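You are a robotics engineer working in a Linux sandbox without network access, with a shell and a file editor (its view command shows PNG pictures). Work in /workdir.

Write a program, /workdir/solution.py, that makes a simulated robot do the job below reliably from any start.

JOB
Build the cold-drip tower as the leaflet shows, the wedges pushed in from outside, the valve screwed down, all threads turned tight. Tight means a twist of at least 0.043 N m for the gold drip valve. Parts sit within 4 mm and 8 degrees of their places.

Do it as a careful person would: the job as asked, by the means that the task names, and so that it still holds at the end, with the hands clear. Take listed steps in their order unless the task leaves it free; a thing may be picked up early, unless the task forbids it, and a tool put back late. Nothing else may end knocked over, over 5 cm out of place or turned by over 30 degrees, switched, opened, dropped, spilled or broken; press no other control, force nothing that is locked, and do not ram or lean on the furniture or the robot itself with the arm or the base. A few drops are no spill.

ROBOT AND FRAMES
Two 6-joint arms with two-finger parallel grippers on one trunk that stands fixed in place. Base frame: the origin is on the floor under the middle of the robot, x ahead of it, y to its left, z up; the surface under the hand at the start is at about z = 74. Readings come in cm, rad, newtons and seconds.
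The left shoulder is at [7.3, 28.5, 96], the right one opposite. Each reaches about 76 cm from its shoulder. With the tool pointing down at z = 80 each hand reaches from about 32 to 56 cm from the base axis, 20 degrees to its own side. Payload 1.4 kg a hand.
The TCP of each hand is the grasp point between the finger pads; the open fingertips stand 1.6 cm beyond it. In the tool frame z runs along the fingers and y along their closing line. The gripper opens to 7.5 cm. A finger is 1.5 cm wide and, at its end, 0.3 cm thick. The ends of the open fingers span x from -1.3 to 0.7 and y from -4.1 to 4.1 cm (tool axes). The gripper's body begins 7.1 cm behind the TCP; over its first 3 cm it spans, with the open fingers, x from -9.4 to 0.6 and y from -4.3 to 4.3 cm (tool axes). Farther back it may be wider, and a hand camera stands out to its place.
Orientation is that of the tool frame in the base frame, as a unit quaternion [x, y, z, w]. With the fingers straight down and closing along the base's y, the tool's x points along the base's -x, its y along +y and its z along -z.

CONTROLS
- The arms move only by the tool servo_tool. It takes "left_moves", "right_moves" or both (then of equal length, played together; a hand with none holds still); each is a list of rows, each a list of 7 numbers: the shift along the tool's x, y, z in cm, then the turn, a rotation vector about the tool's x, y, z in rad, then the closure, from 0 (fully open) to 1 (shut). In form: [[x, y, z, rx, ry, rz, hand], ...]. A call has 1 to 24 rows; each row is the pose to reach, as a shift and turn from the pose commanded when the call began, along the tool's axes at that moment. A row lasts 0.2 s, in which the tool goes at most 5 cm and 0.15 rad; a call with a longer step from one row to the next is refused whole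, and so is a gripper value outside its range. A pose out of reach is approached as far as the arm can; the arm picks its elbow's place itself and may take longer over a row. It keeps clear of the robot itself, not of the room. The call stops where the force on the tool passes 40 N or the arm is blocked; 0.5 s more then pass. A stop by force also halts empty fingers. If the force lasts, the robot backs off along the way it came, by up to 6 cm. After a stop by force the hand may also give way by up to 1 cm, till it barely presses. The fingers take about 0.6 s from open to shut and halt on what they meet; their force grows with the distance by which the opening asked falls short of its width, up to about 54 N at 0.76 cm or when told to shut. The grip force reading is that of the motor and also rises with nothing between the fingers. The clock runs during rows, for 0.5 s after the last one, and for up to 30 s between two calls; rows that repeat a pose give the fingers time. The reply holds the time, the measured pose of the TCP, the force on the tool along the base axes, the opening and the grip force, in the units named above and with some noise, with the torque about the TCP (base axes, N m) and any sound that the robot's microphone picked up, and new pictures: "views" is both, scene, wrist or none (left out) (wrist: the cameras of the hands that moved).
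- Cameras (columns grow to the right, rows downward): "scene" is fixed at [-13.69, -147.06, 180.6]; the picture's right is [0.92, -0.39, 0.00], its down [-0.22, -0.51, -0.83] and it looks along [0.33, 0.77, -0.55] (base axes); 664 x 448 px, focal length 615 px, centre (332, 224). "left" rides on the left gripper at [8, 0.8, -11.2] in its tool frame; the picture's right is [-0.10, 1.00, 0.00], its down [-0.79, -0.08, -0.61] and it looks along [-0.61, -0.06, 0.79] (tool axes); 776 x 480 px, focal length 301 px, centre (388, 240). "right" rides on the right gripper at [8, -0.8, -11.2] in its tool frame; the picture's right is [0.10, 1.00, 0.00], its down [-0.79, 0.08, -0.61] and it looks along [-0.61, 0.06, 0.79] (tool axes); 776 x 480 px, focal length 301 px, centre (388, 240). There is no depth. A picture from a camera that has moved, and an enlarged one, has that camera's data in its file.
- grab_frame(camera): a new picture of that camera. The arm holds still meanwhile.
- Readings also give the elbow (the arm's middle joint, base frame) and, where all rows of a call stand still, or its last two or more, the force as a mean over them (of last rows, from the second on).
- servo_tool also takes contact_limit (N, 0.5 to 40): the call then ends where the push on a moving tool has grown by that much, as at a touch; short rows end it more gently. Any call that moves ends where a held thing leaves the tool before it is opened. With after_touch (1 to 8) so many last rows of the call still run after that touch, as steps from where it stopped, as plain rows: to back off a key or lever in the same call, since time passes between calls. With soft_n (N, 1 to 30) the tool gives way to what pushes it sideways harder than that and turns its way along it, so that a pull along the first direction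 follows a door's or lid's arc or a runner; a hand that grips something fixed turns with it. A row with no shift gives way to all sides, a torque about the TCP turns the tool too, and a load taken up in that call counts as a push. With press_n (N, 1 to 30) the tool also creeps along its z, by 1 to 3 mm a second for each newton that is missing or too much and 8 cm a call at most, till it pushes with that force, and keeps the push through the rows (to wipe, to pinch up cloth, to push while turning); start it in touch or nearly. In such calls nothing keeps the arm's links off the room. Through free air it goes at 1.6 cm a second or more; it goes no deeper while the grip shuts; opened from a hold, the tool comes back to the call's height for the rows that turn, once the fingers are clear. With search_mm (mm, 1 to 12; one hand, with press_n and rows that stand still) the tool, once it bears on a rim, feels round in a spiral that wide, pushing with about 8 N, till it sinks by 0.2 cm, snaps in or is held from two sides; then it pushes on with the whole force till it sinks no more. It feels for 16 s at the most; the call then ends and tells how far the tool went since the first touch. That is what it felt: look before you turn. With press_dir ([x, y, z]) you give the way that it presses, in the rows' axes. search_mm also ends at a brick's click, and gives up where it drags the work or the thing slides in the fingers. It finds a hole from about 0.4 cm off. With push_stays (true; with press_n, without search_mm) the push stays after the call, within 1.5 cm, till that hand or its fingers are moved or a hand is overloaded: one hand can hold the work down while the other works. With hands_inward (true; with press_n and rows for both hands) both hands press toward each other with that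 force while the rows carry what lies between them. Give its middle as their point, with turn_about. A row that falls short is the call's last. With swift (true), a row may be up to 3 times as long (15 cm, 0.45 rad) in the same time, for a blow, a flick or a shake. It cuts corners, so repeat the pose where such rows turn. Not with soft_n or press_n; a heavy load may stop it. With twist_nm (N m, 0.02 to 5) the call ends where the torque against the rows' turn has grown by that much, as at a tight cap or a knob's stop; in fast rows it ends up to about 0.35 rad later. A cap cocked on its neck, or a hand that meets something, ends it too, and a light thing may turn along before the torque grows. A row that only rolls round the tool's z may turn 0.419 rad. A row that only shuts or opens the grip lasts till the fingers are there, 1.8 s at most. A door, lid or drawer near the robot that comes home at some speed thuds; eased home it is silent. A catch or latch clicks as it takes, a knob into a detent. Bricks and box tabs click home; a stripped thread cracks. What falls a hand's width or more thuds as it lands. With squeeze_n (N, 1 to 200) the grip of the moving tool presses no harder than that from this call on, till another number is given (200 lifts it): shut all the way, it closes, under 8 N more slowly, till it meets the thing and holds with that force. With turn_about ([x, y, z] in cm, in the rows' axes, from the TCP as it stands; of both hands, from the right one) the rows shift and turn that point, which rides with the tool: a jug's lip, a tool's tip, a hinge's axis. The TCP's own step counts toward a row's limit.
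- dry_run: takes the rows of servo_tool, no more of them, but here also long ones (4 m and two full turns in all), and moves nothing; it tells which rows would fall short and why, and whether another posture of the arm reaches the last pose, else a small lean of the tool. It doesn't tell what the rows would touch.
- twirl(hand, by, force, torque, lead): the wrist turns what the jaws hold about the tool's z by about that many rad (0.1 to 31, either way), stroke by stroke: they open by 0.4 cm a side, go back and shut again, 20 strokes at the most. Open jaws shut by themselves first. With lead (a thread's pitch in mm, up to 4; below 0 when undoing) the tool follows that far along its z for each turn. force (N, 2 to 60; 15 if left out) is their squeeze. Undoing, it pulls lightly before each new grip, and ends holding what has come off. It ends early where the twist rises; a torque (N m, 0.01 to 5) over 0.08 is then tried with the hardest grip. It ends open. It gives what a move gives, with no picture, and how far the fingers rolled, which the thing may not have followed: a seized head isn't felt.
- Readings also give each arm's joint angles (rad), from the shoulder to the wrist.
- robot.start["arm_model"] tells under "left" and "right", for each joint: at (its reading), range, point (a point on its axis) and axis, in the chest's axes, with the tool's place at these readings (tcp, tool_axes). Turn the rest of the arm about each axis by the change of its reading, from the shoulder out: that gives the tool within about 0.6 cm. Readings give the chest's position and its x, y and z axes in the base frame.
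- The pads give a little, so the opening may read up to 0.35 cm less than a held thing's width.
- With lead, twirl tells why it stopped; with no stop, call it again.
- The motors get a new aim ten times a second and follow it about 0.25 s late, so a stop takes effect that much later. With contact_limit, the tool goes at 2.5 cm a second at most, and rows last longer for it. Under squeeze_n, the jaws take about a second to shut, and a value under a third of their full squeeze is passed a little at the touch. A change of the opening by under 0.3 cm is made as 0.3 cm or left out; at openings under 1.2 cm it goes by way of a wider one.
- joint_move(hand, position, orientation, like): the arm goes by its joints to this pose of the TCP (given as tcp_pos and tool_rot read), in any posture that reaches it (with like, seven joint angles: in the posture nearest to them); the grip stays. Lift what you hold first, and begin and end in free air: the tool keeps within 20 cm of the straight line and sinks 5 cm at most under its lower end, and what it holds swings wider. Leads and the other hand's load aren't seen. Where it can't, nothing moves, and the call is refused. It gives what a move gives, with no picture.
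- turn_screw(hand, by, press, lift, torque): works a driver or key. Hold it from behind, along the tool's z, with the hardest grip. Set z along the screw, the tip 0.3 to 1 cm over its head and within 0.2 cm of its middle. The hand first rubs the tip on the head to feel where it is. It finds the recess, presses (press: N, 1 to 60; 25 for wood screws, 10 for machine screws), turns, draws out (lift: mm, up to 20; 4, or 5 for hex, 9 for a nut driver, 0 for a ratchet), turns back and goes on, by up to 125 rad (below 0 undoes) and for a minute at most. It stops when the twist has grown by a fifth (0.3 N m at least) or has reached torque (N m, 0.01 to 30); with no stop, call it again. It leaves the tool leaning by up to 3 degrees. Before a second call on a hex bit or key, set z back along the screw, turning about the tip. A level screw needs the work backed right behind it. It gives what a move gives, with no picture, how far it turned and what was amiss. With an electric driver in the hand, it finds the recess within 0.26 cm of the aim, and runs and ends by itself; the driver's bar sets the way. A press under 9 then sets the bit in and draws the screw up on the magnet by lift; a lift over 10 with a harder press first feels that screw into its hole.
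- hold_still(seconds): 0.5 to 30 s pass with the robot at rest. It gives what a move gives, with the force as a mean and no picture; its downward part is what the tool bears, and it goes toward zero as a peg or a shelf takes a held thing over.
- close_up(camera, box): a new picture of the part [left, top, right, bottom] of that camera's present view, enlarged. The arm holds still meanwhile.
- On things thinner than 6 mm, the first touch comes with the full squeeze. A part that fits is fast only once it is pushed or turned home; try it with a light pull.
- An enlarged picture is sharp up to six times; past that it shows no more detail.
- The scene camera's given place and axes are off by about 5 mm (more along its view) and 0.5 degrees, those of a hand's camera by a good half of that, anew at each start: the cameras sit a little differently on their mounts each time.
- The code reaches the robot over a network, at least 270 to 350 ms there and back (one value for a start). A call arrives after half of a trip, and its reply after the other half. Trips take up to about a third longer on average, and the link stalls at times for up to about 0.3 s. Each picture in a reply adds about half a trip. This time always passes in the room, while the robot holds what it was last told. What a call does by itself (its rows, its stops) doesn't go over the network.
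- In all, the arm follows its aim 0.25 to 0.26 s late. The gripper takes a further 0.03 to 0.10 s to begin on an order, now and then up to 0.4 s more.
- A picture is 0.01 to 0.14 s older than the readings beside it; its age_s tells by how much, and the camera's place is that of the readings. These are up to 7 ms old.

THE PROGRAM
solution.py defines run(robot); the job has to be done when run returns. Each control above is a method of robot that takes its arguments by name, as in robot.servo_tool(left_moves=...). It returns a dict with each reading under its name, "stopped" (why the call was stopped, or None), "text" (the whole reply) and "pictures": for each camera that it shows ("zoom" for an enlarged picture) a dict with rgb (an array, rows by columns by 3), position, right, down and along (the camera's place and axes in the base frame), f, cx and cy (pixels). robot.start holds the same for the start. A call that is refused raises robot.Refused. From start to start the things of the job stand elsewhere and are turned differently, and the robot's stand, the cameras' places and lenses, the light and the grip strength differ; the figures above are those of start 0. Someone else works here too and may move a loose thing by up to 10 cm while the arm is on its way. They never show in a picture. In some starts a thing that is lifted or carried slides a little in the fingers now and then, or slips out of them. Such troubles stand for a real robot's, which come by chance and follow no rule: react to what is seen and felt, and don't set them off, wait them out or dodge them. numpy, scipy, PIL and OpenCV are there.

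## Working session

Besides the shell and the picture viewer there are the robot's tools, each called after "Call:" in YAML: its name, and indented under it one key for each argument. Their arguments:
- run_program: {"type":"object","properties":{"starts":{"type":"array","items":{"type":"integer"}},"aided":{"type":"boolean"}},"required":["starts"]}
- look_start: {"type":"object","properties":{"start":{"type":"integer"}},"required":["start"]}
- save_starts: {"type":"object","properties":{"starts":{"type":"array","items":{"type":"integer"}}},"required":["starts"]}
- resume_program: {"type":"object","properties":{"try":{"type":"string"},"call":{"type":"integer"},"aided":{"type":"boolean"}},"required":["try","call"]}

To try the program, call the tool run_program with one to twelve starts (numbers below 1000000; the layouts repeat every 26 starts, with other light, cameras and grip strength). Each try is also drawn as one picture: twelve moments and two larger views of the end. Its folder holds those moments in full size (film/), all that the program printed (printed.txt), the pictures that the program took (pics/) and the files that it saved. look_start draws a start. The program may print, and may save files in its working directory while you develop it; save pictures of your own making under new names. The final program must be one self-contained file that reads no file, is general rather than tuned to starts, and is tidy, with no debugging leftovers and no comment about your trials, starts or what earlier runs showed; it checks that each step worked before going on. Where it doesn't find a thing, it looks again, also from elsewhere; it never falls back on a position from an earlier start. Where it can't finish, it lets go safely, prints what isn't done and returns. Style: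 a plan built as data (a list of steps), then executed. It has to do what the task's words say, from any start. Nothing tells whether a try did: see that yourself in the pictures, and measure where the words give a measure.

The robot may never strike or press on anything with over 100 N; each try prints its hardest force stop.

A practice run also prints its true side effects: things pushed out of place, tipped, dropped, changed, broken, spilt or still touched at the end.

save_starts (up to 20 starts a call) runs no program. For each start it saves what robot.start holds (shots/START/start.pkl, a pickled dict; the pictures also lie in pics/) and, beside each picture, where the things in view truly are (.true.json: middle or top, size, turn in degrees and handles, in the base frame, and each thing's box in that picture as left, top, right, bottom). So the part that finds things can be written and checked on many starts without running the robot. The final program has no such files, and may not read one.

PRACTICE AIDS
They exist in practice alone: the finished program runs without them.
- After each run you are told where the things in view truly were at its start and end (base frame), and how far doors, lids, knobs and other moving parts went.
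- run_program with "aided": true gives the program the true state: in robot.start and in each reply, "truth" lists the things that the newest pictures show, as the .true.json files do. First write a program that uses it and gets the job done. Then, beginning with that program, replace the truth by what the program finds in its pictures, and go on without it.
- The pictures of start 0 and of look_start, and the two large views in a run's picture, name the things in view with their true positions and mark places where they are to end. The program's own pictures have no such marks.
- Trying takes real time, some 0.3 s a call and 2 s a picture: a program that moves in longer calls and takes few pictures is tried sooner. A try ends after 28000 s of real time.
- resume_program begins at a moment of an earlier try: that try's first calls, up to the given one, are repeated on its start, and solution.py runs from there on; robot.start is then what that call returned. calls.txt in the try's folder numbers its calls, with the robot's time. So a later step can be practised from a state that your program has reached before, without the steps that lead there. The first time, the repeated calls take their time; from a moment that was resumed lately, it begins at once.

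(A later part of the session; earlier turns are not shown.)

Call:
run_program:
  starts: [1,2,3,6,8,9,11,12,14,19]

```text
start 1: the program ran to its end; ended at 78 s after 84 calls; force stops 0; side effects: none; picture: runs/016_start1/film.png
truly, at the start (base frame, cm): walnut tower base middle [32.1, -15.6, 75.0], turned -179.0 degrees; walnut upright middle [59.0, 23.0, 86.3], turned -83.0 degrees; bamboo wedge middle [29.9, -27.2, 74.9], turned 36.0 degrees; walnut upright middle [60.1, 14.0, 86.3], turned -83.0 degrees; bamboo wedge middle [37.7, -42.7, 74.9], turned -123.0 degrees; short walnut shelf middle [28.5, 24.4, 75.6], turned -97.0 degrees; long walnut shelf middle [29.4, 1.0, 74.6], turned 161.0 degrees; gold drip dish middle [37.9, -33.1, 74.7], turned -64.0 degrees; small glass carafe middle [23.7, -46.7, 77.1], turned 171.0 degrees; white carafe collar middle [28.5, -58.1, 74.9], turned -112.0 degrees; short brewing glass middle [50.7, -21.6, 76.6], turned -37.0 degrees; steel tea basket middle [55.9, -33.4, 76.3], turned 91.0 degrees; white drip spreader middle [56.5, -43.3, 75.0], turned 107.0 degrees; tall blue water glass middle [51.3, 1.0, 77.7], turned 73.0 degrees; round walnut lid middle [47.7, -32.1, 74.8], turned 99.0 degrees; gold drip valve middle [40.5, -55.1, 74.8], turned -11.0 degrees
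truly, at the end (base frame, cm): walnut tower base middle [32.1, -15.6, 75.0], turned -179.0 degrees; walnut upright middle [59.0, 23.0, 86.3], turned -83.0 degrees; bamboo wedge middle [29.9, -27.2, 74.9], turned 36.0 degrees; walnut upright middle [60.1, 14.0, 86.3], turned -83.0 degrees; bamboo wedge middle [37.7, -42.7, 74.9], turned -123.0 degrees; short walnut shelf middle [28.5, 24.4, 75.6], turned -97.0 degrees; long walnut shelf middle [29.4, 1.0, 74.6], turned 161.0 degrees; gold drip dish middle [37.9, -33.1, 74.7], turned -64.0 degrees; small glass carafe middle [23.7, -46.7, 77.1], turned 171.0 degrees; white carafe collar middle [28.5, -58.1, 74.9], turned -112.0 degrees; short brewing glass middle [50.7, -21.6, 76.6], turned -37.0 degrees; steel tea basket middle [55.9, -33.4, 76.3], turned 91.0 degrees; white drip spreader middle [56.5, -43.3, 75.0], turned 107.0 degrees; tall blue water glass middle [51.3, 1.0, 77.7], turned 73.0 degrees; round walnut lid middle [47.7, -32.1, 74.8], turned 99.0 degrees; gold drip valve middle [40.5, -55.1, 74.8], turned -11.0 degrees
dict_keys(['stopped', 'text', '4.00 times; it has an f, cx and cy of its own', 'pictures'])
left [-1. -0. -3.  1. -0. -2.]
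left [ 2.  2.  5. -9. -1.  3.]
left [-6. -6.  0. -9.  3.  5.]
left [-2.  2. -2. -2. -2.  4.]
right [ 3. -0. -8.  6. -3. -5.]
right [-2.  4. -2. -4.  2.  0.]
right [ 6. -1. -2. -6. -1. -5.]
right [-4. -5.  0.  0. -2.  3.]

start 2: the program ran to its end; ended at 84 s after 83 calls; force stops 0; side effects: none; picture: runs/016_start2/film.png
truly, at the start (base frame, cm): walnut tower base middle [44.8, -5.4, 75.0], turned 23.0 degrees; walnut upright middle [58.3, 18.5, 86.3], turned -91.0 degrees; bamboo wedge middle [52.1, -32.8, 74.9], turned 133.0 degrees; walnut upright middle [58.2, 9.5, 86.3], turned -91.0 degrees; bamboo wedge middle [49.9, -17.9, 74.9], turned 27.0 degrees; short walnut shelf middle [27.8, -4.4, 74.6], turned 88.0 degrees; long walnut shelf middle [36.3, 27.9, 75.3], turned -111.0 degrees; gold drip dish middle [30.0, -26.1, 74.7], turned -76.0 degrees; small glass carafe middle [51.4, -54.5, 77.1], turned -5.0 degrees; white carafe collar middle [29.7, -42.9, 74.9], turned 146.0 degrees; short brewing glass middle [39.2, -23.5, 76.6], turned -161.0 degrees; steel tea basket middle [38.4, -39.0, 76.3], turned -90.0 degrees; white drip spreader middle [49.3, -40.7, 75.0], turned 99.0 degrees; tall blue water glass middle [59.7, -23.8, 77.7], turned 91.0 degrees; round walnut lid middle [60.2, -50.4, 74.8], turned 98.0 degrees; gold drip valve middle [62.6, -42.6, 75.3], turned -171.0 degrees
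truly, at the end (base frame, cm): walnut tower base middle [44.8, -5.4, 75.0], turned 23.0 degrees; walnut upright middle [58.3, 18.5, 86.3], turned -91.0 degrees; bamboo wedge middle [52.1, -32.8, 74.9], turned 133.0 degrees; walnut upright middle [58.2, 9.5, 86.3], turned -91.0 degrees; bamboo wedge middle [49.9, -17.9, 74.9], turned 27.0 degrees; short walnut shelf middle [27.8, -4.4, 74.6], turned 88.0 degrees; long walnut shelf middle [36.3, 27.9, 75.3], turned -111.0 degrees; gold drip dish middle [30.0, -26.1, 74.7], turned -76.0 degrees; small glass carafe middle [51.4, -54.5, 77.1], turned -5.0 degrees; white carafe collar middle [29.7, -42.9, 74.9], turned 146.0 degrees; short brewing glass middle [39.2, -23.5, 76.6], turned -161.0 degrees; steel tea basket middle [38.4, -39.0, 76.3], turned -90.0 degrees; white drip spreader middle [49.3, -40.7, 75.0], turned 99.0 degrees; tall blue water glass middle [59.7, -23.8, 77.7], turned 91.0 degrees; round walnut lid middle [60.2, -50.4, 74.8], turned 98.0 degrees; gold drip valve middle [62.6, -42.6, 75.3], turned -171.0 degrees
dict_keys(['stopped', 'text', '4.00 times; it has an f, cx and cy of its own', 'pictures'])
left [ 0. -2. -3.  1.  5.  2.]
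left [-12.  -5.  -1.   3.  -1.   8.]
left [ 4.  1. -4. -4. -6.  1.]
left [ 2. -1.  2. -2.  2. -7.]
right [-2. -7.  1.  6. -3.  7.]
right [ 4.  1. -1. -8.  1. -1.]
right [-1.  5. -9. -2.  2. -6.]
right [ 7. -0. -3.  0. -4. -4.]

start 3: the program ran to its end; ended at 87 s after 84 calls; force stops 0; side effects: none; picture: runs/016_start3/film.png
truly, at the start (base frame, cm): walnut tower base middle [41.9, -13.9, 75.0], turned 87.0 degrees; walnut upright middle [55.2, 17.3, 86.3], turned -90.0 degrees; bamboo wedge middle [27.0, -11.3, 74.9], turned -16.0 degrees; walnut upright middle [55.3, 8.3, 86.3], turned -90.0 degrees; bamboo wedge middle [53.8, -17.5, 74.9], turned 14.0 degrees; short walnut shelf middle [24.7, 7.0, 75.8], turned -120.0 degrees; long walnut shelf middle [36.7, 16.1, 75.7], turned -82.0 degrees; gold drip dish middle [29.7, -39.2, 74.7], turned -103.0 degrees; small glass carafe middle [24.0, -59.0, 77.1], turned 49.0 degrees; white carafe collar middle [46.7, -62.6, 74.9], turned 111.0 degrees; short brewing glass middle [35.8, -48.7, 76.6], turned 93.0 degrees; steel tea basket middle [24.5, -24.6, 76.3], turned 177.0 degrees; white drip spreader middle [59.1, -44.5, 75.0], turned -30.0 degrees; tall blue water glass middle [60.3, -57.7, 77.7], turned -112.0 degrees; round walnut lid middle [47.5, -37.1, 74.8], turned -54.0 degrees; gold drip valve middle [55.4, -30.4, 74.8], turned -136.0 degrees
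truly, at the end (base frame, cm): walnut tower base middle [41.9, -13.9, 75.0], turned 87.0 degrees; walnut upright middle [55.2, 17.3, 86.3], turned -90.0 degrees; walnut upright middle [55.3, 8.3, 86.3], turned -90.0 degrees; bamboo wedge middle [53.8, -17.5, 74.9], turned 14.0 degrees; short walnut shelf middle [24.7, 7.0, 75.8], turned -120.0 degrees; long walnut shelf middle [36.7, 16.1, 75.7], turned -82.0 degrees; gold drip dish middle [29.7, -39.2, 74.7], turned -103.0 degrees; small glass carafe middle [24.0, -59.0, 77.1], turned 49.0 degrees; white carafe collar middle [46.7, -62.6, 74.9], turned 111.0 degrees; short brewing glass middle [35.8, -48.7, 76.6], turned 93.0 degrees; white drip spreader middle [59.1, -44.5, 75.0], turned -30.0 degrees; tall blue water glass middle [60.3, -57.7, 77.7], turned -112.0 degrees; round walnut lid middle [47.5, -37.1, 74.8], turned -54.0 degrees; gold drip valve middle [55.4, -30.4, 74.8], turned -136.0 degrees; beech valve rest middle [48.6, -54.0, 78.1], turned -90.0 degrees; beech pourer rest middle [38.6, 76.5, 75.1], turned -90.0 degrees
dict_keys(['stopped', 'text', '4.00 times; it has an f, cx and cy of its own', 'pictures'])
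left [ 0. -2. -8.  1.  5.  2.]
left [-7.  2. -1. -2.  5. -0.]
left [ 8. -2. -6.  1. -2. -1.]
left [ 1. -0.  2. -2. -0.  3.]
right [-16.  -4.  -8.   4.   4.  10.]
right [ 4. -1.  1.  3. -1. -7.]
right [ -5.  -1. -13.  -0.   2.   2.]
right [ 4.  2. -2.  0.  0.  1.]

start 6: the program ran to its end; ended at 80 s after 84 calls; force stops 0; side effects: none; picture: runs/016_start6/film.png
truly, at the start (base frame, cm): walnut tower base middle [65.4, 11.7, 75.0], turned -88.0 degrees; walnut upright middle [58.2, 40.6, 86.3], turned -93.0 degrees; bamboo wedge middle [43.6, -13.1, 74.9], turned -64.0 degrees; walnut upright middle [57.8, 31.6, 86.3], turned -93.0 degrees; bamboo wedge middle [55.9, 17.4, 74.9], turned -88.0 degrees; short walnut shelf middle [35.9, 43.3, 75.2], turned 80.0 degrees; long walnut shelf middle [38.1, 12.5, 74.6], turned 64.0 degrees; gold drip dish middle [35.7, -3.4, 74.7], turned 171.0 degrees; small glass carafe middle [38.4, -22.3, 77.1], turned -42.0 degrees; white carafe collar middle [48.4, -23.6, 74.9], turned 173.0 degrees; short brewing glass middle [52.1, 0.3, 76.6], turned -86.0 degrees; steel tea basket middle [50.9, -32.7, 76.3], turned -78.0 degrees; white drip spreader middle [52.0, -14.7, 75.0], turned 130.0 degrees; tall blue water glass middle [68.2, -29.4, 77.7], turned 103.0 degrees; round walnut lid middle [69.2, -20.1, 74.8], turned -60.0 degrees; gold drip valve middle [49.9, -44.4, 74.8], turned -145.0 degrees
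truly, at the end (base frame, cm): walnut tower base middle [65.4, 11.7, 75.0], turned -88.0 degrees; walnut upright middle [58.2, 40.6, 86.3], turned -93.0 degrees; bamboo wedge middle [43.6, -13.1, 74.9], turned -64.0 degrees; walnut upright middle [57.8, 31.6, 86.3], turned -93.0 degrees; bamboo wedge middle [55.9, 17.4, 74.9], turned -88.0 degrees; short walnut shelf middle [35.9, 43.3, 75.2], turned 80.0 degrees; long walnut shelf middle [38.1, 12.5, 74.6], turned 64.0 degrees; gold drip dish middle [35.7, -3.4, 74.7], turned 171.0 degrees; small glass carafe middle [38.4, -22.3, 77.1], turned -42.0 degrees; white carafe collar middle [48.4, -23.6, 74.9], turned 173.0 degrees; short brewing glass middle [52.1, 0.3, 76.6], turned -86.0 degrees; steel tea basket middle [50.9, -32.7, 76.3], turned -78.0 degrees; white drip spreader middle [52.0, -14.7, 75.0], turned 130.0 degrees; tall blue water glass middle [68.2, -29.4, 77.7], turned 103.0 degrees; round walnut lid middle [69.2, -20.1, 74.8], turned -60.0 degrees; gold drip valve middle [49.9, -44.4, 74.8], turned -145.0 degrees
dict_keys(['stopped', 'text', '4.00 times; it has an f, cx and cy of its own', 'pictures'])
left [-1.  2. -3. -3.  7. -2.]
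left [ 4. -1.  1. -4. -2. -0.]
left [-4. -1. -4. -9.  3.  3.]
left [ 1. -0. -2. -2. -0. -3.]
right [ 1. -2. -5.  2. -2. -7.]
right [-2. -3.  1. -1. -1.  4.]
right [-1. -4. -2. -6.  4.  1.]
right [ 4.  2. -3.  1. -4. -6.]

start 8: the program ran to its end; ended at 84 s after 85 calls; force stops 0; side effects: none; picture: runs/016_start8/film.png
truly, at the start (base frame, cm): walnut tower base middle [59.7, 5.9, 75.0], turned -119.0 degrees; walnut upright middle [71.8, 41.2, 86.3], turned -90.0 degrees; bamboo wedge middle [42.3, 5.8, 74.9], turned -161.0 degrees; walnut upright middle [71.7, 32.2, 86.3], turned -90.0 degrees; bamboo wedge middle [41.3, -28.8, 74.9], turned 81.0 degrees; short walnut shelf middle [35.2, 30.5, 75.8], turned 101.0 degrees; long walnut shelf middle [47.4, 33.6, 75.8], turned 80.0 degrees; gold drip dish middle [35.5, -4.9, 74.7], turned -180.0 degrees; small glass carafe middle [38.8, -44.9, 77.1], turned -132.0 degrees; white carafe collar middle [49.8, -27.9, 74.9], turned -25.0 degrees; short brewing glass middle [32.5, -29.2, 76.6], turned 22.0 degrees; steel tea basket middle [59.8, -17.0, 76.3], turned 162.0 degrees; white drip spreader middle [50.3, -39.1, 75.0], turned 116.0 degrees; tall blue water glass middle [50.4, -48.6, 77.7], turned -66.0 degrees; round walnut lid middle [68.0, -12.2, 74.8], turned -97.0 degrees; gold drip valve middle [45.7, -9.4, 74.8], turned 147.0 degrees
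truly, at the end (base frame, cm): walnut tower base middle [59.7, 5.9, 75.0], turned -119.0 degrees; walnut upright middle [71.8, 41.2, 86.3], turned -90.0 degrees; bamboo wedge middle [42.3, 5.8, 74.9], turned -161.0 degrees; walnut upright middle [71.7, 32.2, 86.3], turned -90.0 degrees; bamboo wedge middle [41.3, -28.8, 74.9], turned 81.0 degrees; short walnut shelf middle [35.2, 30.5, 75.8], turned 101.0 degrees; long walnut shelf middle [47.4, 33.6, 75.8], turned 80.0 degrees; gold drip dish middle [35.5, -4.9, 74.7], turned -180.0 degrees; small glass carafe middle [38.8, -44.9, 77.1], turned -132.0 degrees; white carafe collar middle [49.8, -27.9, 74.9], turned -25.0 degrees; short brewing glass middle [32.5, -29.2, 76.6], turned 22.0 degrees; steel tea basket middle [59.8, -17.0, 76.3], turned 162.0 degrees; white drip spreader middle [50.3, -39.1, 75.0], turned 116.0 degrees; tall blue water glass middle [50.4, -48.6, 77.7], turned -66.0 degrees; round walnut lid middle [68.0, -12.2, 74.8], turned -97.0 degrees; gold drip valve middle [45.7, -9.4, 74.8], turned 147.0 degrees
dict_keys(['stopped', 'text', '4.00 times; it has an f, cx and cy of its own', 'pictures'])
left [  2.  -0. -10.   1.   2.  -2.]
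left [-0.  8. -8.  5.  3. -0.]
left [ 4. -2. -6. -4. -4.  1.]
left [ 4.  2. -2.  1. -3.  3.]
right [-0. -4. -6.  1.  2.  0.]
right [ 4.  4. -2.  1. -3. -7.]
right [ -1.  -1. -11.   1.   1.   5.]
right [ 2.  2.  0.  0.  0. -1.]

start 9: the program ran to its end; ended at 83 s after 84 calls; force stops 0; side effects: none; picture: runs/016_start9/film.png
truly, at the start (base frame, cm): walnut tower base middle [31.9, 5.2, 75.0], turned -167.0 degrees; walnut upright middle [46.0, 38.3, 86.3], turned -81.0 degrees; walnut upright middle [47.4, 29.4, 86.3], turned -81.0 degrees; bamboo wedge middle [28.1, -5.3, 74.9], turned 7.0 degrees; short walnut shelf middle [24.5, 27.9, 75.8], turned -98.0 degrees; long walnut shelf middle [33.4, 26.7, 75.8], turned -98.0 degrees; gold drip dish middle [22.5, -20.3, 74.7], turned -19.0 degrees; small glass carafe middle [40.2, -31.1, 77.1], turned -129.0 degrees; white carafe collar middle [30.9, -11.1, 74.9], turned -155.0 degrees; short brewing glass middle [51.3, -15.9, 76.6], turned -56.0 degrees; steel tea basket middle [54.8, -29.2, 76.3], turned 26.0 degrees; white drip spreader middle [42.5, -8.3, 75.0], turned 176.0 degrees; tall blue water glass middle [35.0, -49.7, 77.7], turned -6.0 degrees; round walnut lid middle [32.6, -22.8, 74.8], turned -84.0 degrees; gold drip valve middle [21.9, -43.1, 74.8], turned 178.0 degrees; beech shelf rest middle [29.0, 27.3, 74.6], turned -98.0 degrees
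truly, at the end (base frame, cm): walnut tower base middle [31.9, 5.2, 75.0], turned -167.0 degrees; walnut upright middle [46.0, 38.3, 86.3], turned -81.0 degrees; walnut upright middle [47.4, 29.4, 86.3], turned -81.0 degrees; bamboo wedge middle [28.1, -5.3, 74.9], turned 7.0 degrees; short walnut shelf middle [24.5, 27.9, 75.8], turned -98.0 degrees; long walnut shelf middle [33.4, 26.7, 75.8], turned -98.0 degrees; gold drip dish middle [22.5, -20.3, 74.7], turned -19.0 degrees; small glass carafe middle [40.2, -31.1, 77.1], turned -129.0 degrees; white carafe collar middle [30.9, -11.1, 74.9], turned -155.0 degrees; short brewing glass middle [51.3, -15.9, 76.6], turned -56.0 degrees; steel tea basket middle [54.8, -29.2, 76.3], turned 26.0 degrees; white drip spreader middle [42.5, -8.3, 75.0], turned 176.0 degrees; tall blue water glass middle [35.0, -49.7, 77.7], turned -6.0 degrees; round walnut lid middle [32.6, -22.8, 74.8], turned -84.0 degrees; gold drip valve middle [21.9, -43.1, 74.8], turned 178.0 degrees; beech shelf rest middle [29.0, 27.3, 74.6], turned -98.0 degrees
dict_keys(['stopped', 'text', '4.00 times; it has an f, cx and cy of its own', 'pictures'])
left [  0.  -0. -17.  11.  -0.  -3.]
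left [-15.   4.  -8.   1.   5.   7.]
left [-3. -6. -2.  3.  3.  1.]
left [ -8.   4. -10.   5.   5.   8.]
right [ -8.   3. -12.   4.   0.   2.]
right [-2.  9. -6. -1.  4.  2.]
right [-8. -2. -7. -4.  8.  5.]
right [ 4. -1.  0.  0. -4. -3.]

start 11: the program ran to its end; ended at 82 s after 87 calls; force stops 0; side effects: none; picture: runs/016_start11/film.png
truly, at the start (base frame, cm): walnut tower base middle [61.3, -2.2, 75.0], turned -88.0 degrees; walnut upright middle [57.6, 31.3, 86.3], turned -82.0 degrees; bamboo wedge middle [30.7, -7.1, 74.9], turned 131.0 degrees; walnut upright middle [58.8, 22.4, 86.3], turned -82.0 degrees; bamboo wedge middle [54.5, -33.7, 74.9], turned -75.0 degrees; short walnut shelf middle [34.1, 18.6, 75.6], turned -115.0 degrees; long walnut shelf middle [47.6, 20.0, 75.8], turned -90.0 degrees; gold drip dish middle [43.3, -27.7, 74.7], turned -107.0 degrees; small glass carafe middle [60.9, -52.8, 77.1], turned -131.0 degrees; white carafe collar middle [39.0, -52.6, 74.9], turned 70.0 degrees; short brewing glass middle [56.5, -25.8, 76.6], turned -138.0 degrees; steel tea basket middle [48.6, -12.1, 76.3], turned -150.0 degrees; white drip spreader middle [48.2, -44.3, 75.0], turned 13.0 degrees; tall blue water glass middle [67.3, -42.7, 77.7], turned 46.0 degrees; round walnut lid middle [80.0, -28.3, 74.8], turned -97.0 degrees; gold drip valve middle [29.7, -41.3, 74.8], turned -148.0 degrees
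truly, at the end (base frame, cm): walnut tower base middle [61.3, -2.2, 75.0], turned -88.0 degrees; walnut upright middle [57.6, 31.3, 86.3], turned -82.0 degrees; bamboo wedge middle [30.7, -7.1, 74.9], turned 131.0 degrees; walnut upright middle [58.8, 22.4, 86.3], turned -82.0 degrees; bamboo wedge middle [54.5, -33.7, 74.9], turned -75.0 degrees; short walnut shelf middle [34.1, 18.6, 75.6], turned -115.0 degrees; long walnut shelf middle [47.6, 20.0, 75.8], turned -90.0 degrees; gold drip dish middle [43.3, -27.7, 74.7], turned -107.0 degrees; small glass carafe middle [60.9, -52.8, 77.1], turned -131.0 degrees; white carafe collar middle [39.0, -52.6, 74.9], turned 70.0 degrees; short brewing glass middle [56.5, -25.8, 76.6], turned -138.0 degrees; steel tea basket middle [48.6, -12.1, 76.3], turned -150.0 degrees; white drip spreader middle [48.2, -44.3, 75.0], turned 13.0 degrees; tall blue water glass middle [67.3, -42.7, 77.7], turned 46.0 degrees; round walnut lid middle [80.0, -28.3, 74.8], turned -97.0 degrees; gold drip valve middle [29.7, -41.3, 74.8], turned -148.0 degrees
dict_keys(['stopped', 'text', '4.00 times; it has an f, cx and cy of its own', 'pictures'])
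left [ 5. -2. -6.  1. -2. -0.]
left [-4.  2. -6. -2. -2. -2.]
left [ 1. -2. -4. -6. -2.  3.]
left [-4. -0. -3. -2. -0.  3.]
right [-2. -2. -5. -6.  2.  3.]
right [-2.  4. -2.  3.  1.  2.]
right [ -1.  -1. -11.   1.  -1.   2.]
right [-1.  2. -3.  3.  0. -3.]

start 12: the program ran to its end; ended at 89 s after 87 calls; force stops 0; side effects: none; picture: runs/016_start12/film.png
truly, at the start (base frame, cm): walnut tower base middle [48.4, 14.8, 75.0], turned -87.0 degrees; walnut upright middle [70.3, 53.7, 86.3], turned -107.0 degrees; bamboo wedge middle [52.2, 36.5, 74.9], turned -134.0 degrees; walnut upright middle [67.6, 45.1, 86.3], turned -107.0 degrees; bamboo wedge middle [37.9, 15.1, 74.9], turned -33.0 degrees; short walnut shelf middle [26.2, 41.3, 75.5], turned 100.0 degrees; long walnut shelf middle [37.3, 44.9, 75.8], turned -93.0 degrees; gold drip dish middle [30.6, 5.7, 74.7], turned 77.0 degrees; small glass carafe middle [34.4, 26.3, 77.1], turned -137.0 degrees; white carafe collar middle [39.4, -17.5, 74.9], turned 145.0 degrees; short brewing glass middle [27.4, 16.2, 76.6], turned -141.0 degrees; steel tea basket middle [50.7, -4.9, 76.3], turned -110.0 degrees; white drip spreader middle [60.4, 1.7, 75.0], turned 173.0 degrees; tall blue water glass middle [27.8, -26.3, 77.7], turned 174.0 degrees; round walnut lid middle [29.7, -14.7, 74.8], turned 135.0 degrees; gold drip valve middle [37.0, -1.1, 74.8], turned 58.0 degrees
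truly, at the end (base frame, cm): walnut tower base middle [48.4, 14.8, 75.0], turned -87.0 degrees; walnut upright middle [70.3, 53.7, 86.3], turned -107.0 degrees; bamboo wedge middle [52.2, 36.5, 74.9], turned -134.0 degrees; walnut upright middle [67.6, 45.1, 86.3], turned -107.0 degrees; bamboo wedge middle [37.9, 15.1, 74.9], turned -33.0 degrees; short walnut shelf middle [26.2, 41.3, 75.5], turned 100.0 degrees; long walnut shelf middle [37.3, 44.9, 75.8], turned -93.0 degrees; gold drip dish middle [30.6, 5.7, 74.7], turned 77.0 degrees; small glass carafe middle [34.4, 26.3, 77.1], turned -137.0 degrees; white carafe collar middle [39.4, -17.5, 74.9], turned 145.0 degrees; short brewing glass middle [27.4, 16.2, 76.6], turned -141.0 degrees; steel tea basket middle [50.7, -4.9, 76.3], turned -110.0 degrees; white drip spreader middle [60.4, 1.7, 75.0], turned 173.0 degrees; tall blue water glass middle [27.8, -26.3, 77.7], turned 174.0 degrees; round walnut lid middle [29.7, -14.7, 74.8], turned 135.0 degrees; gold drip valve middle [37.0, -1.1, 74.8], turned 58.0 degrees
dict_keys(['stopped', 'text', '4.00 times; it has an f, cx and cy of its own', 'pictures'])
left [-3.  2. -8. -1.  3. -0.]
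left [-0. -3.  3. -2. -1.  1.]
left [-3. -9.  0. -4. -1.  1.]
left [ 2.  2. -2.  1.  2. -7.]
right [-2. -0. -5.  2.  2. 10.]
right [ 0.  2. -1. -2.  2. -1.]
right [-1.  1. -4. -4.  2.  1.]
right [-1. -0. -5.  0.  3. -1.]

start 14: the program ran to its end; ended at 78 s after 85 calls; force stops 0; side effects: none; picture: runs/016_start14/film.png
truly, at the start (base frame, cm): walnut tower base middle [55.0, 5.9, 75.0], turned 77.0 degrees; walnut upright middle [56.7, 34.1, 86.3], turned -103.0 degrees; bamboo wedge middle [28.7, 7.5, 74.9], turned 102.0 degrees; walnut upright middle [54.8, 25.3, 86.3], turned -103.0 degrees; bamboo wedge middle [36.4, 9.4, 74.9], turned -82.0 degrees; short walnut shelf middle [28.6, 30.4, 75.8], turned -94.0 degrees; long walnut shelf middle [40.9, 29.6, 75.8], turned -85.0 degrees; gold drip dish middle [35.4, 1.2, 74.7], turned 5.0 degrees; small glass carafe middle [52.2, -28.5, 77.1], turned 71.0 degrees; white carafe collar middle [74.2, -27.9, 74.9], turned -34.0 degrees; short brewing glass middle [63.4, -23.8, 76.6], turned -174.0 degrees; steel tea basket middle [61.3, -34.2, 76.3], turned 82.0 degrees; white drip spreader middle [29.5, -22.5, 75.0], turned -107.0 degrees; tall blue water glass middle [45.2, -20.1, 77.7], turned 3.0 degrees; round walnut lid middle [41.7, -7.7, 74.8], turned -13.0 degrees; gold drip valve middle [25.8, -40.2, 74.8], turned -179.0 degrees
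truly, at the end (base frame, cm): walnut tower base middle [55.0, 5.9, 75.0], turned 77.0 degrees; walnut upright middle [56.7, 34.1, 86.3], turned -103.0 degrees; bamboo wedge middle [28.7, 7.5, 74.9], turned 102.0 degrees; walnut upright middle [54.8, 25.3, 86.3], turned -103.0 degrees; bamboo wedge middle [36.4, 9.4, 74.9], turned -82.0 degrees; short walnut shelf middle [28.6, 30.4, 75.8], turned -94.0 degrees; long walnut shelf middle [40.9, 29.6, 75.8], turned -85.0 degrees; gold drip dish middle [35.4, 1.2, 74.7], turned 5.0 degrees; small glass carafe middle [52.2, -28.5, 77.1], turned 71.0 degrees; white carafe collar middle [74.2, -27.9, 74.9], turned -34.0 degrees; short brewing glass middle [63.4, -23.8, 76.6], turned -174.0 degrees; steel tea basket middle [61.3, -34.2, 76.3], turned 82.0 degrees; white drip spreader middle [29.5, -22.5, 75.0], turned -107.0 degrees; tall blue water glass middle [45.2, -20.1, 77.7], turned 3.0 degrees; round walnut lid middle [41.7, -7.7, 74.8], turned -13.0 degrees; gold drip valve middle [25.8, -40.2, 74.8], turned -179.0 degrees
dict_keys(['stopped', 'text', '4.00 times; it has an f, cx and cy of its own', 'pictures'])
left [ -1.  -0. -12.   2.   3.  -2.]
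left [ 7.  4. -2. -1. -1. -4.]
left [  1.   1. -13.   1.  -2.  -1.]
left [ 4. -0. -3.  3. -2. -3.]
right [ -5.   3. -10.  -1.   5.   3.]
right [ 0. -3.  1. -1. -3. -3.]
right [-1. -4.  1. -6.  2. -1.]
right [ 4. -0.  0.  1.  0. -8.]

start 19: the program ran to its end; ended at 76 s after 81 calls; force stops 0; side effects: none; picture: runs/016_start19/film.png
truly, at the start (base frame, cm): walnut tower base middle [42.8, -2.0, 75.0], turned 157.0 degrees; walnut upright middle [60.7, 32.6, 86.3], turned -123.0 degrees; bamboo wedge middle [41.9, -18.6, 74.9], turned -171.0 degrees; walnut upright middle [55.9, 25.0, 86.3], turned -123.0 degrees; bamboo wedge middle [21.9, -12.3, 74.9], turned -25.0 degrees; short walnut shelf middle [22.4, 5.8, 74.6], turned -83.0 degrees; long walnut shelf middle [42.3, 29.6, 75.7], turned 72.0 degrees; gold drip dish middle [35.2, -58.0, 74.7], turned 0.0 degrees; small glass carafe middle [35.2, -46.7, 77.1], turned -107.0 degrees; white carafe collar middle [51.4, -53.9, 74.9], turned -130.0 degrees; short brewing glass middle [36.3, -24.9, 76.6], turned 108.0 degrees; steel tea basket middle [60.6, -40.4, 76.3], turned 81.0 degrees; white drip spreader middle [38.5, -38.8, 75.0], turned -160.0 degrees; tall blue water glass middle [51.3, -21.6, 77.7], turned 53.0 degrees; round walnut lid middle [50.8, -34.4, 74.8], turned 166.0 degrees; gold drip valve middle [28.3, -33.1, 74.8], turned -126.0 degrees
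truly, at the end (base frame, cm): walnut tower base middle [42.8, -2.0, 75.0], turned 157.0 degrees; walnut upright middle [60.7, 32.6, 86.3], turned -123.0 degrees; bamboo wedge middle [41.9, -18.6, 74.9], turned -171.0 degrees; walnut upright middle [55.9, 25.0, 86.3], turned -123.0 degrees; bamboo wedge middle [21.9, -12.3, 74.9], turned -25.0 degrees; short walnut shelf middle [22.4, 5.8, 74.6], turned -83.0 degrees; long walnut shelf middle [42.3, 29.6, 75.7], turned 72.0 degrees; gold drip dish middle [35.2, -58.0, 74.7], turned 0.0 degrees; small glass carafe middle [35.2, -46.7, 77.1], turned -107.0 degrees; white carafe collar middle [51.4, -53.9, 74.9], turned -130.0 degrees; steel tea basket middle [60.6, -40.4, 76.3], turned 81.0 degrees; white drip spreader middle [38.5, -38.8, 75.0], turned -160.0 degrees; tall blue water glass middle [51.3, -21.6, 77.7], turned 53.0 degrees; round walnut lid middle [50.8, -34.4, 74.8], turned 166.0 degrees; gold drip valve middle [28.3, -33.1, 74.8], turned -126.0 degrees; beech valve rest middle [48.6, -44.0, 78.1], turned -90.0 degrees
dict_keys(['stopped', 'text', '4.00 times; it has an f, cx and cy of its own', 'pictures'])
left [ 0.  3. -5. -6.  2. -0.]
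left [-1.  2. -6.  1. -4.  1.]
left [ -3.   1. -11.  -0.  -2.   5.]
left [ 8. -5.  7. -7. -2. -3.]
right [ 3. -7. -3. -1.  0. -4.]
right [-2. -3. -2.  3.  1. -1.]
right [ 3. -2. -4. -4.  1.  1.]
right [-2.  6. -5.  1.  2.  1.]
```

```bash
cd /workdir && wc -l src/*.py && cat build.sh dev.py
```

```text
  108 src/10_geometry.py
   54 src/15_kinematics.py
  205 src/20_shapes.py
  177 src/30_vision.py
   78 src/35_finding.py
   99 src/40_belief.py
  233 src/45_arm.py
   98 src/50_planning.py
  208 src/55_world.py
   27 src/60_hands.py
 1287 total
#!/bin/bash
# usage: build.sh [extra files appended]
cd /workdir && cat src/*.py "$@" > solution.py && python3 -m py_compile solution.py
import glob,pickle,sys,json,time,os
os.environ.setdefault('OPENBLAS_NUM_THREADS','1')
for _f in sorted(glob.glob('/workdir/src/*.py')): exec(compile(open(_f).read(),_f,'exec'))
from PIL import Image
np.set_printoptions(precision=3,suppress=True,linewidth=170)
NAMES={'walnut tower base':'base','walnut upright':'upright','bamboo wedge':'wedge','short walnut shelf':'short shelf','long walnut shelf':'long shelf','gold drip dish':'dish','small glass carafe':'carafe','white carafe collar':'collar','short brewing glass':'brewing glass','steel tea basket':'basket','white drip spreader':'spreader','tall blue water glass':'blue glass','round walnut lid':'lid','gold drip valve':'valve'}
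def true_pose(t):
    k=NAMES.get(t['name'])
    if k is None: return None,None
    S=SHAPES[k];R=turn(Z*t['yaw']*DEG)
    if k=='wedge':R=R@turn(Z*np.pi)
    if k=='valve':R=R@turn(Y*t['tilt']*DEG)
    return k,pose(np.array(t['centre'])-R@S.middle,R)
def cam_of(p):
    return pose(p['position'],Rotation.from_matrix(np.array([p['right'],p['down'],p['along']]).T).as_matrix())
def draw(view,items,crop=True,size=None,gain=True,im=None):
    im=view.rgb.astype(float)
    if gain: im=(np.clip(im/np.percentile(im,99.5),0,1)**.7*255)
    im=im.astype(np.uint8);box=[0,0,*view.size];PP=[]
    for S,T in items:
        P,_=view.edges(S,T,gap=4);PP.append(view.project(carry(T,P))[0])
    if crop and PP and len(np.vstack(PP)):
        A=np.vstack(PP);c=(A.min(0)+A.max(0))/2;h=(A.max(0)-A.min(0)).max()*.6;box=[c[0]-h,c[1]-h,c[0]+h,c[1]+h]
    s=(size or 440)/(box[2]-box[0]) if crop else (size or view.size[0])/view.size[0]
    M=np.array([[s,0,-box[0]*s],[0,s,-box[1]*s]]);out=cv2.warpAffine(im,M,(round((box[2]-box[0])*s),round((box[3]-box[1])*s)),flags=cv2.INTER_CUBIC)
    for i,P in enumerate(PP):
        for u in P: cv2.circle(out,tuple(((u-box[:2])*s*16).astype(int).tolist()),12,[(255,0,0),(0,255,0),(255,255,0),(0,255,255),(255,0,255)][i%5],-1,cv2.LINE_AA,4)
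    return out
def sheet(ims,cols,name='tmp/v.png'):
    h=max(i.shape[0] for i in ims);w=max(i.shape[1] for i in ims);W=np.zeros((h*((len(ims)+cols-1)//cols),w*cols,3),np.uint8)
    for n,i in enumerate(ims): W[h*(n//cols):h*(n//cols)+i.shape[0],w*(n%cols):w*(n%cols)+i.shape[1]]=i
    Image.fromarray(W).save(name)
def plot(series,w=400,h=220,title='',ylim=None,dots=True):
    im=np.full((h,w,3),255,np.uint8);xs=np.concatenate([np.asarray(s[0],float) for s in series]);ys=np.concatenate([np.asarray(s[1],float) for s in series])
    x0,x1=xs.min(),xs.max()+1e-9;y0,y1=ylim or (np.nanmin(ys),np.nanmax(ys)+1e-9)
    f=lambda x,y:(int(30+(x-x0)/(x1-x0)*(w-36)),int(h-14-(y-y0)/(y1-y0)*(h-30)))
    cv2.line(im,f(x0,0),f(x1,0),(200,200,200))
    for i,(x,y) in enumerate(series):
        c=[(220,0,0),(0,140,0),(0,0,220),(200,120,0),(160,0,160),(0,150,150)][i%6];P=[f(a,b) for a,b in zip(x,y) if np.isfinite(b)]
        if dots!='only':cv2.polylines(im,[np.array(P)],False,c,1,cv2.LINE_AA)
        if dots:
            for p in P:cv2.circle(im,p,1,c,-1)
    for t,p in((title,(40,11)),('%.3g'%y1,(0,22)),('%.3g'%y0,(0,h-14)),('%.3g'%x0,(30,h-2)),('%.3g'%x1,(w-40,h-2))):cv2.putText(im,t,p,0,.38,(0,0,0),1,cv2.LINE_AA)
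    return im
```

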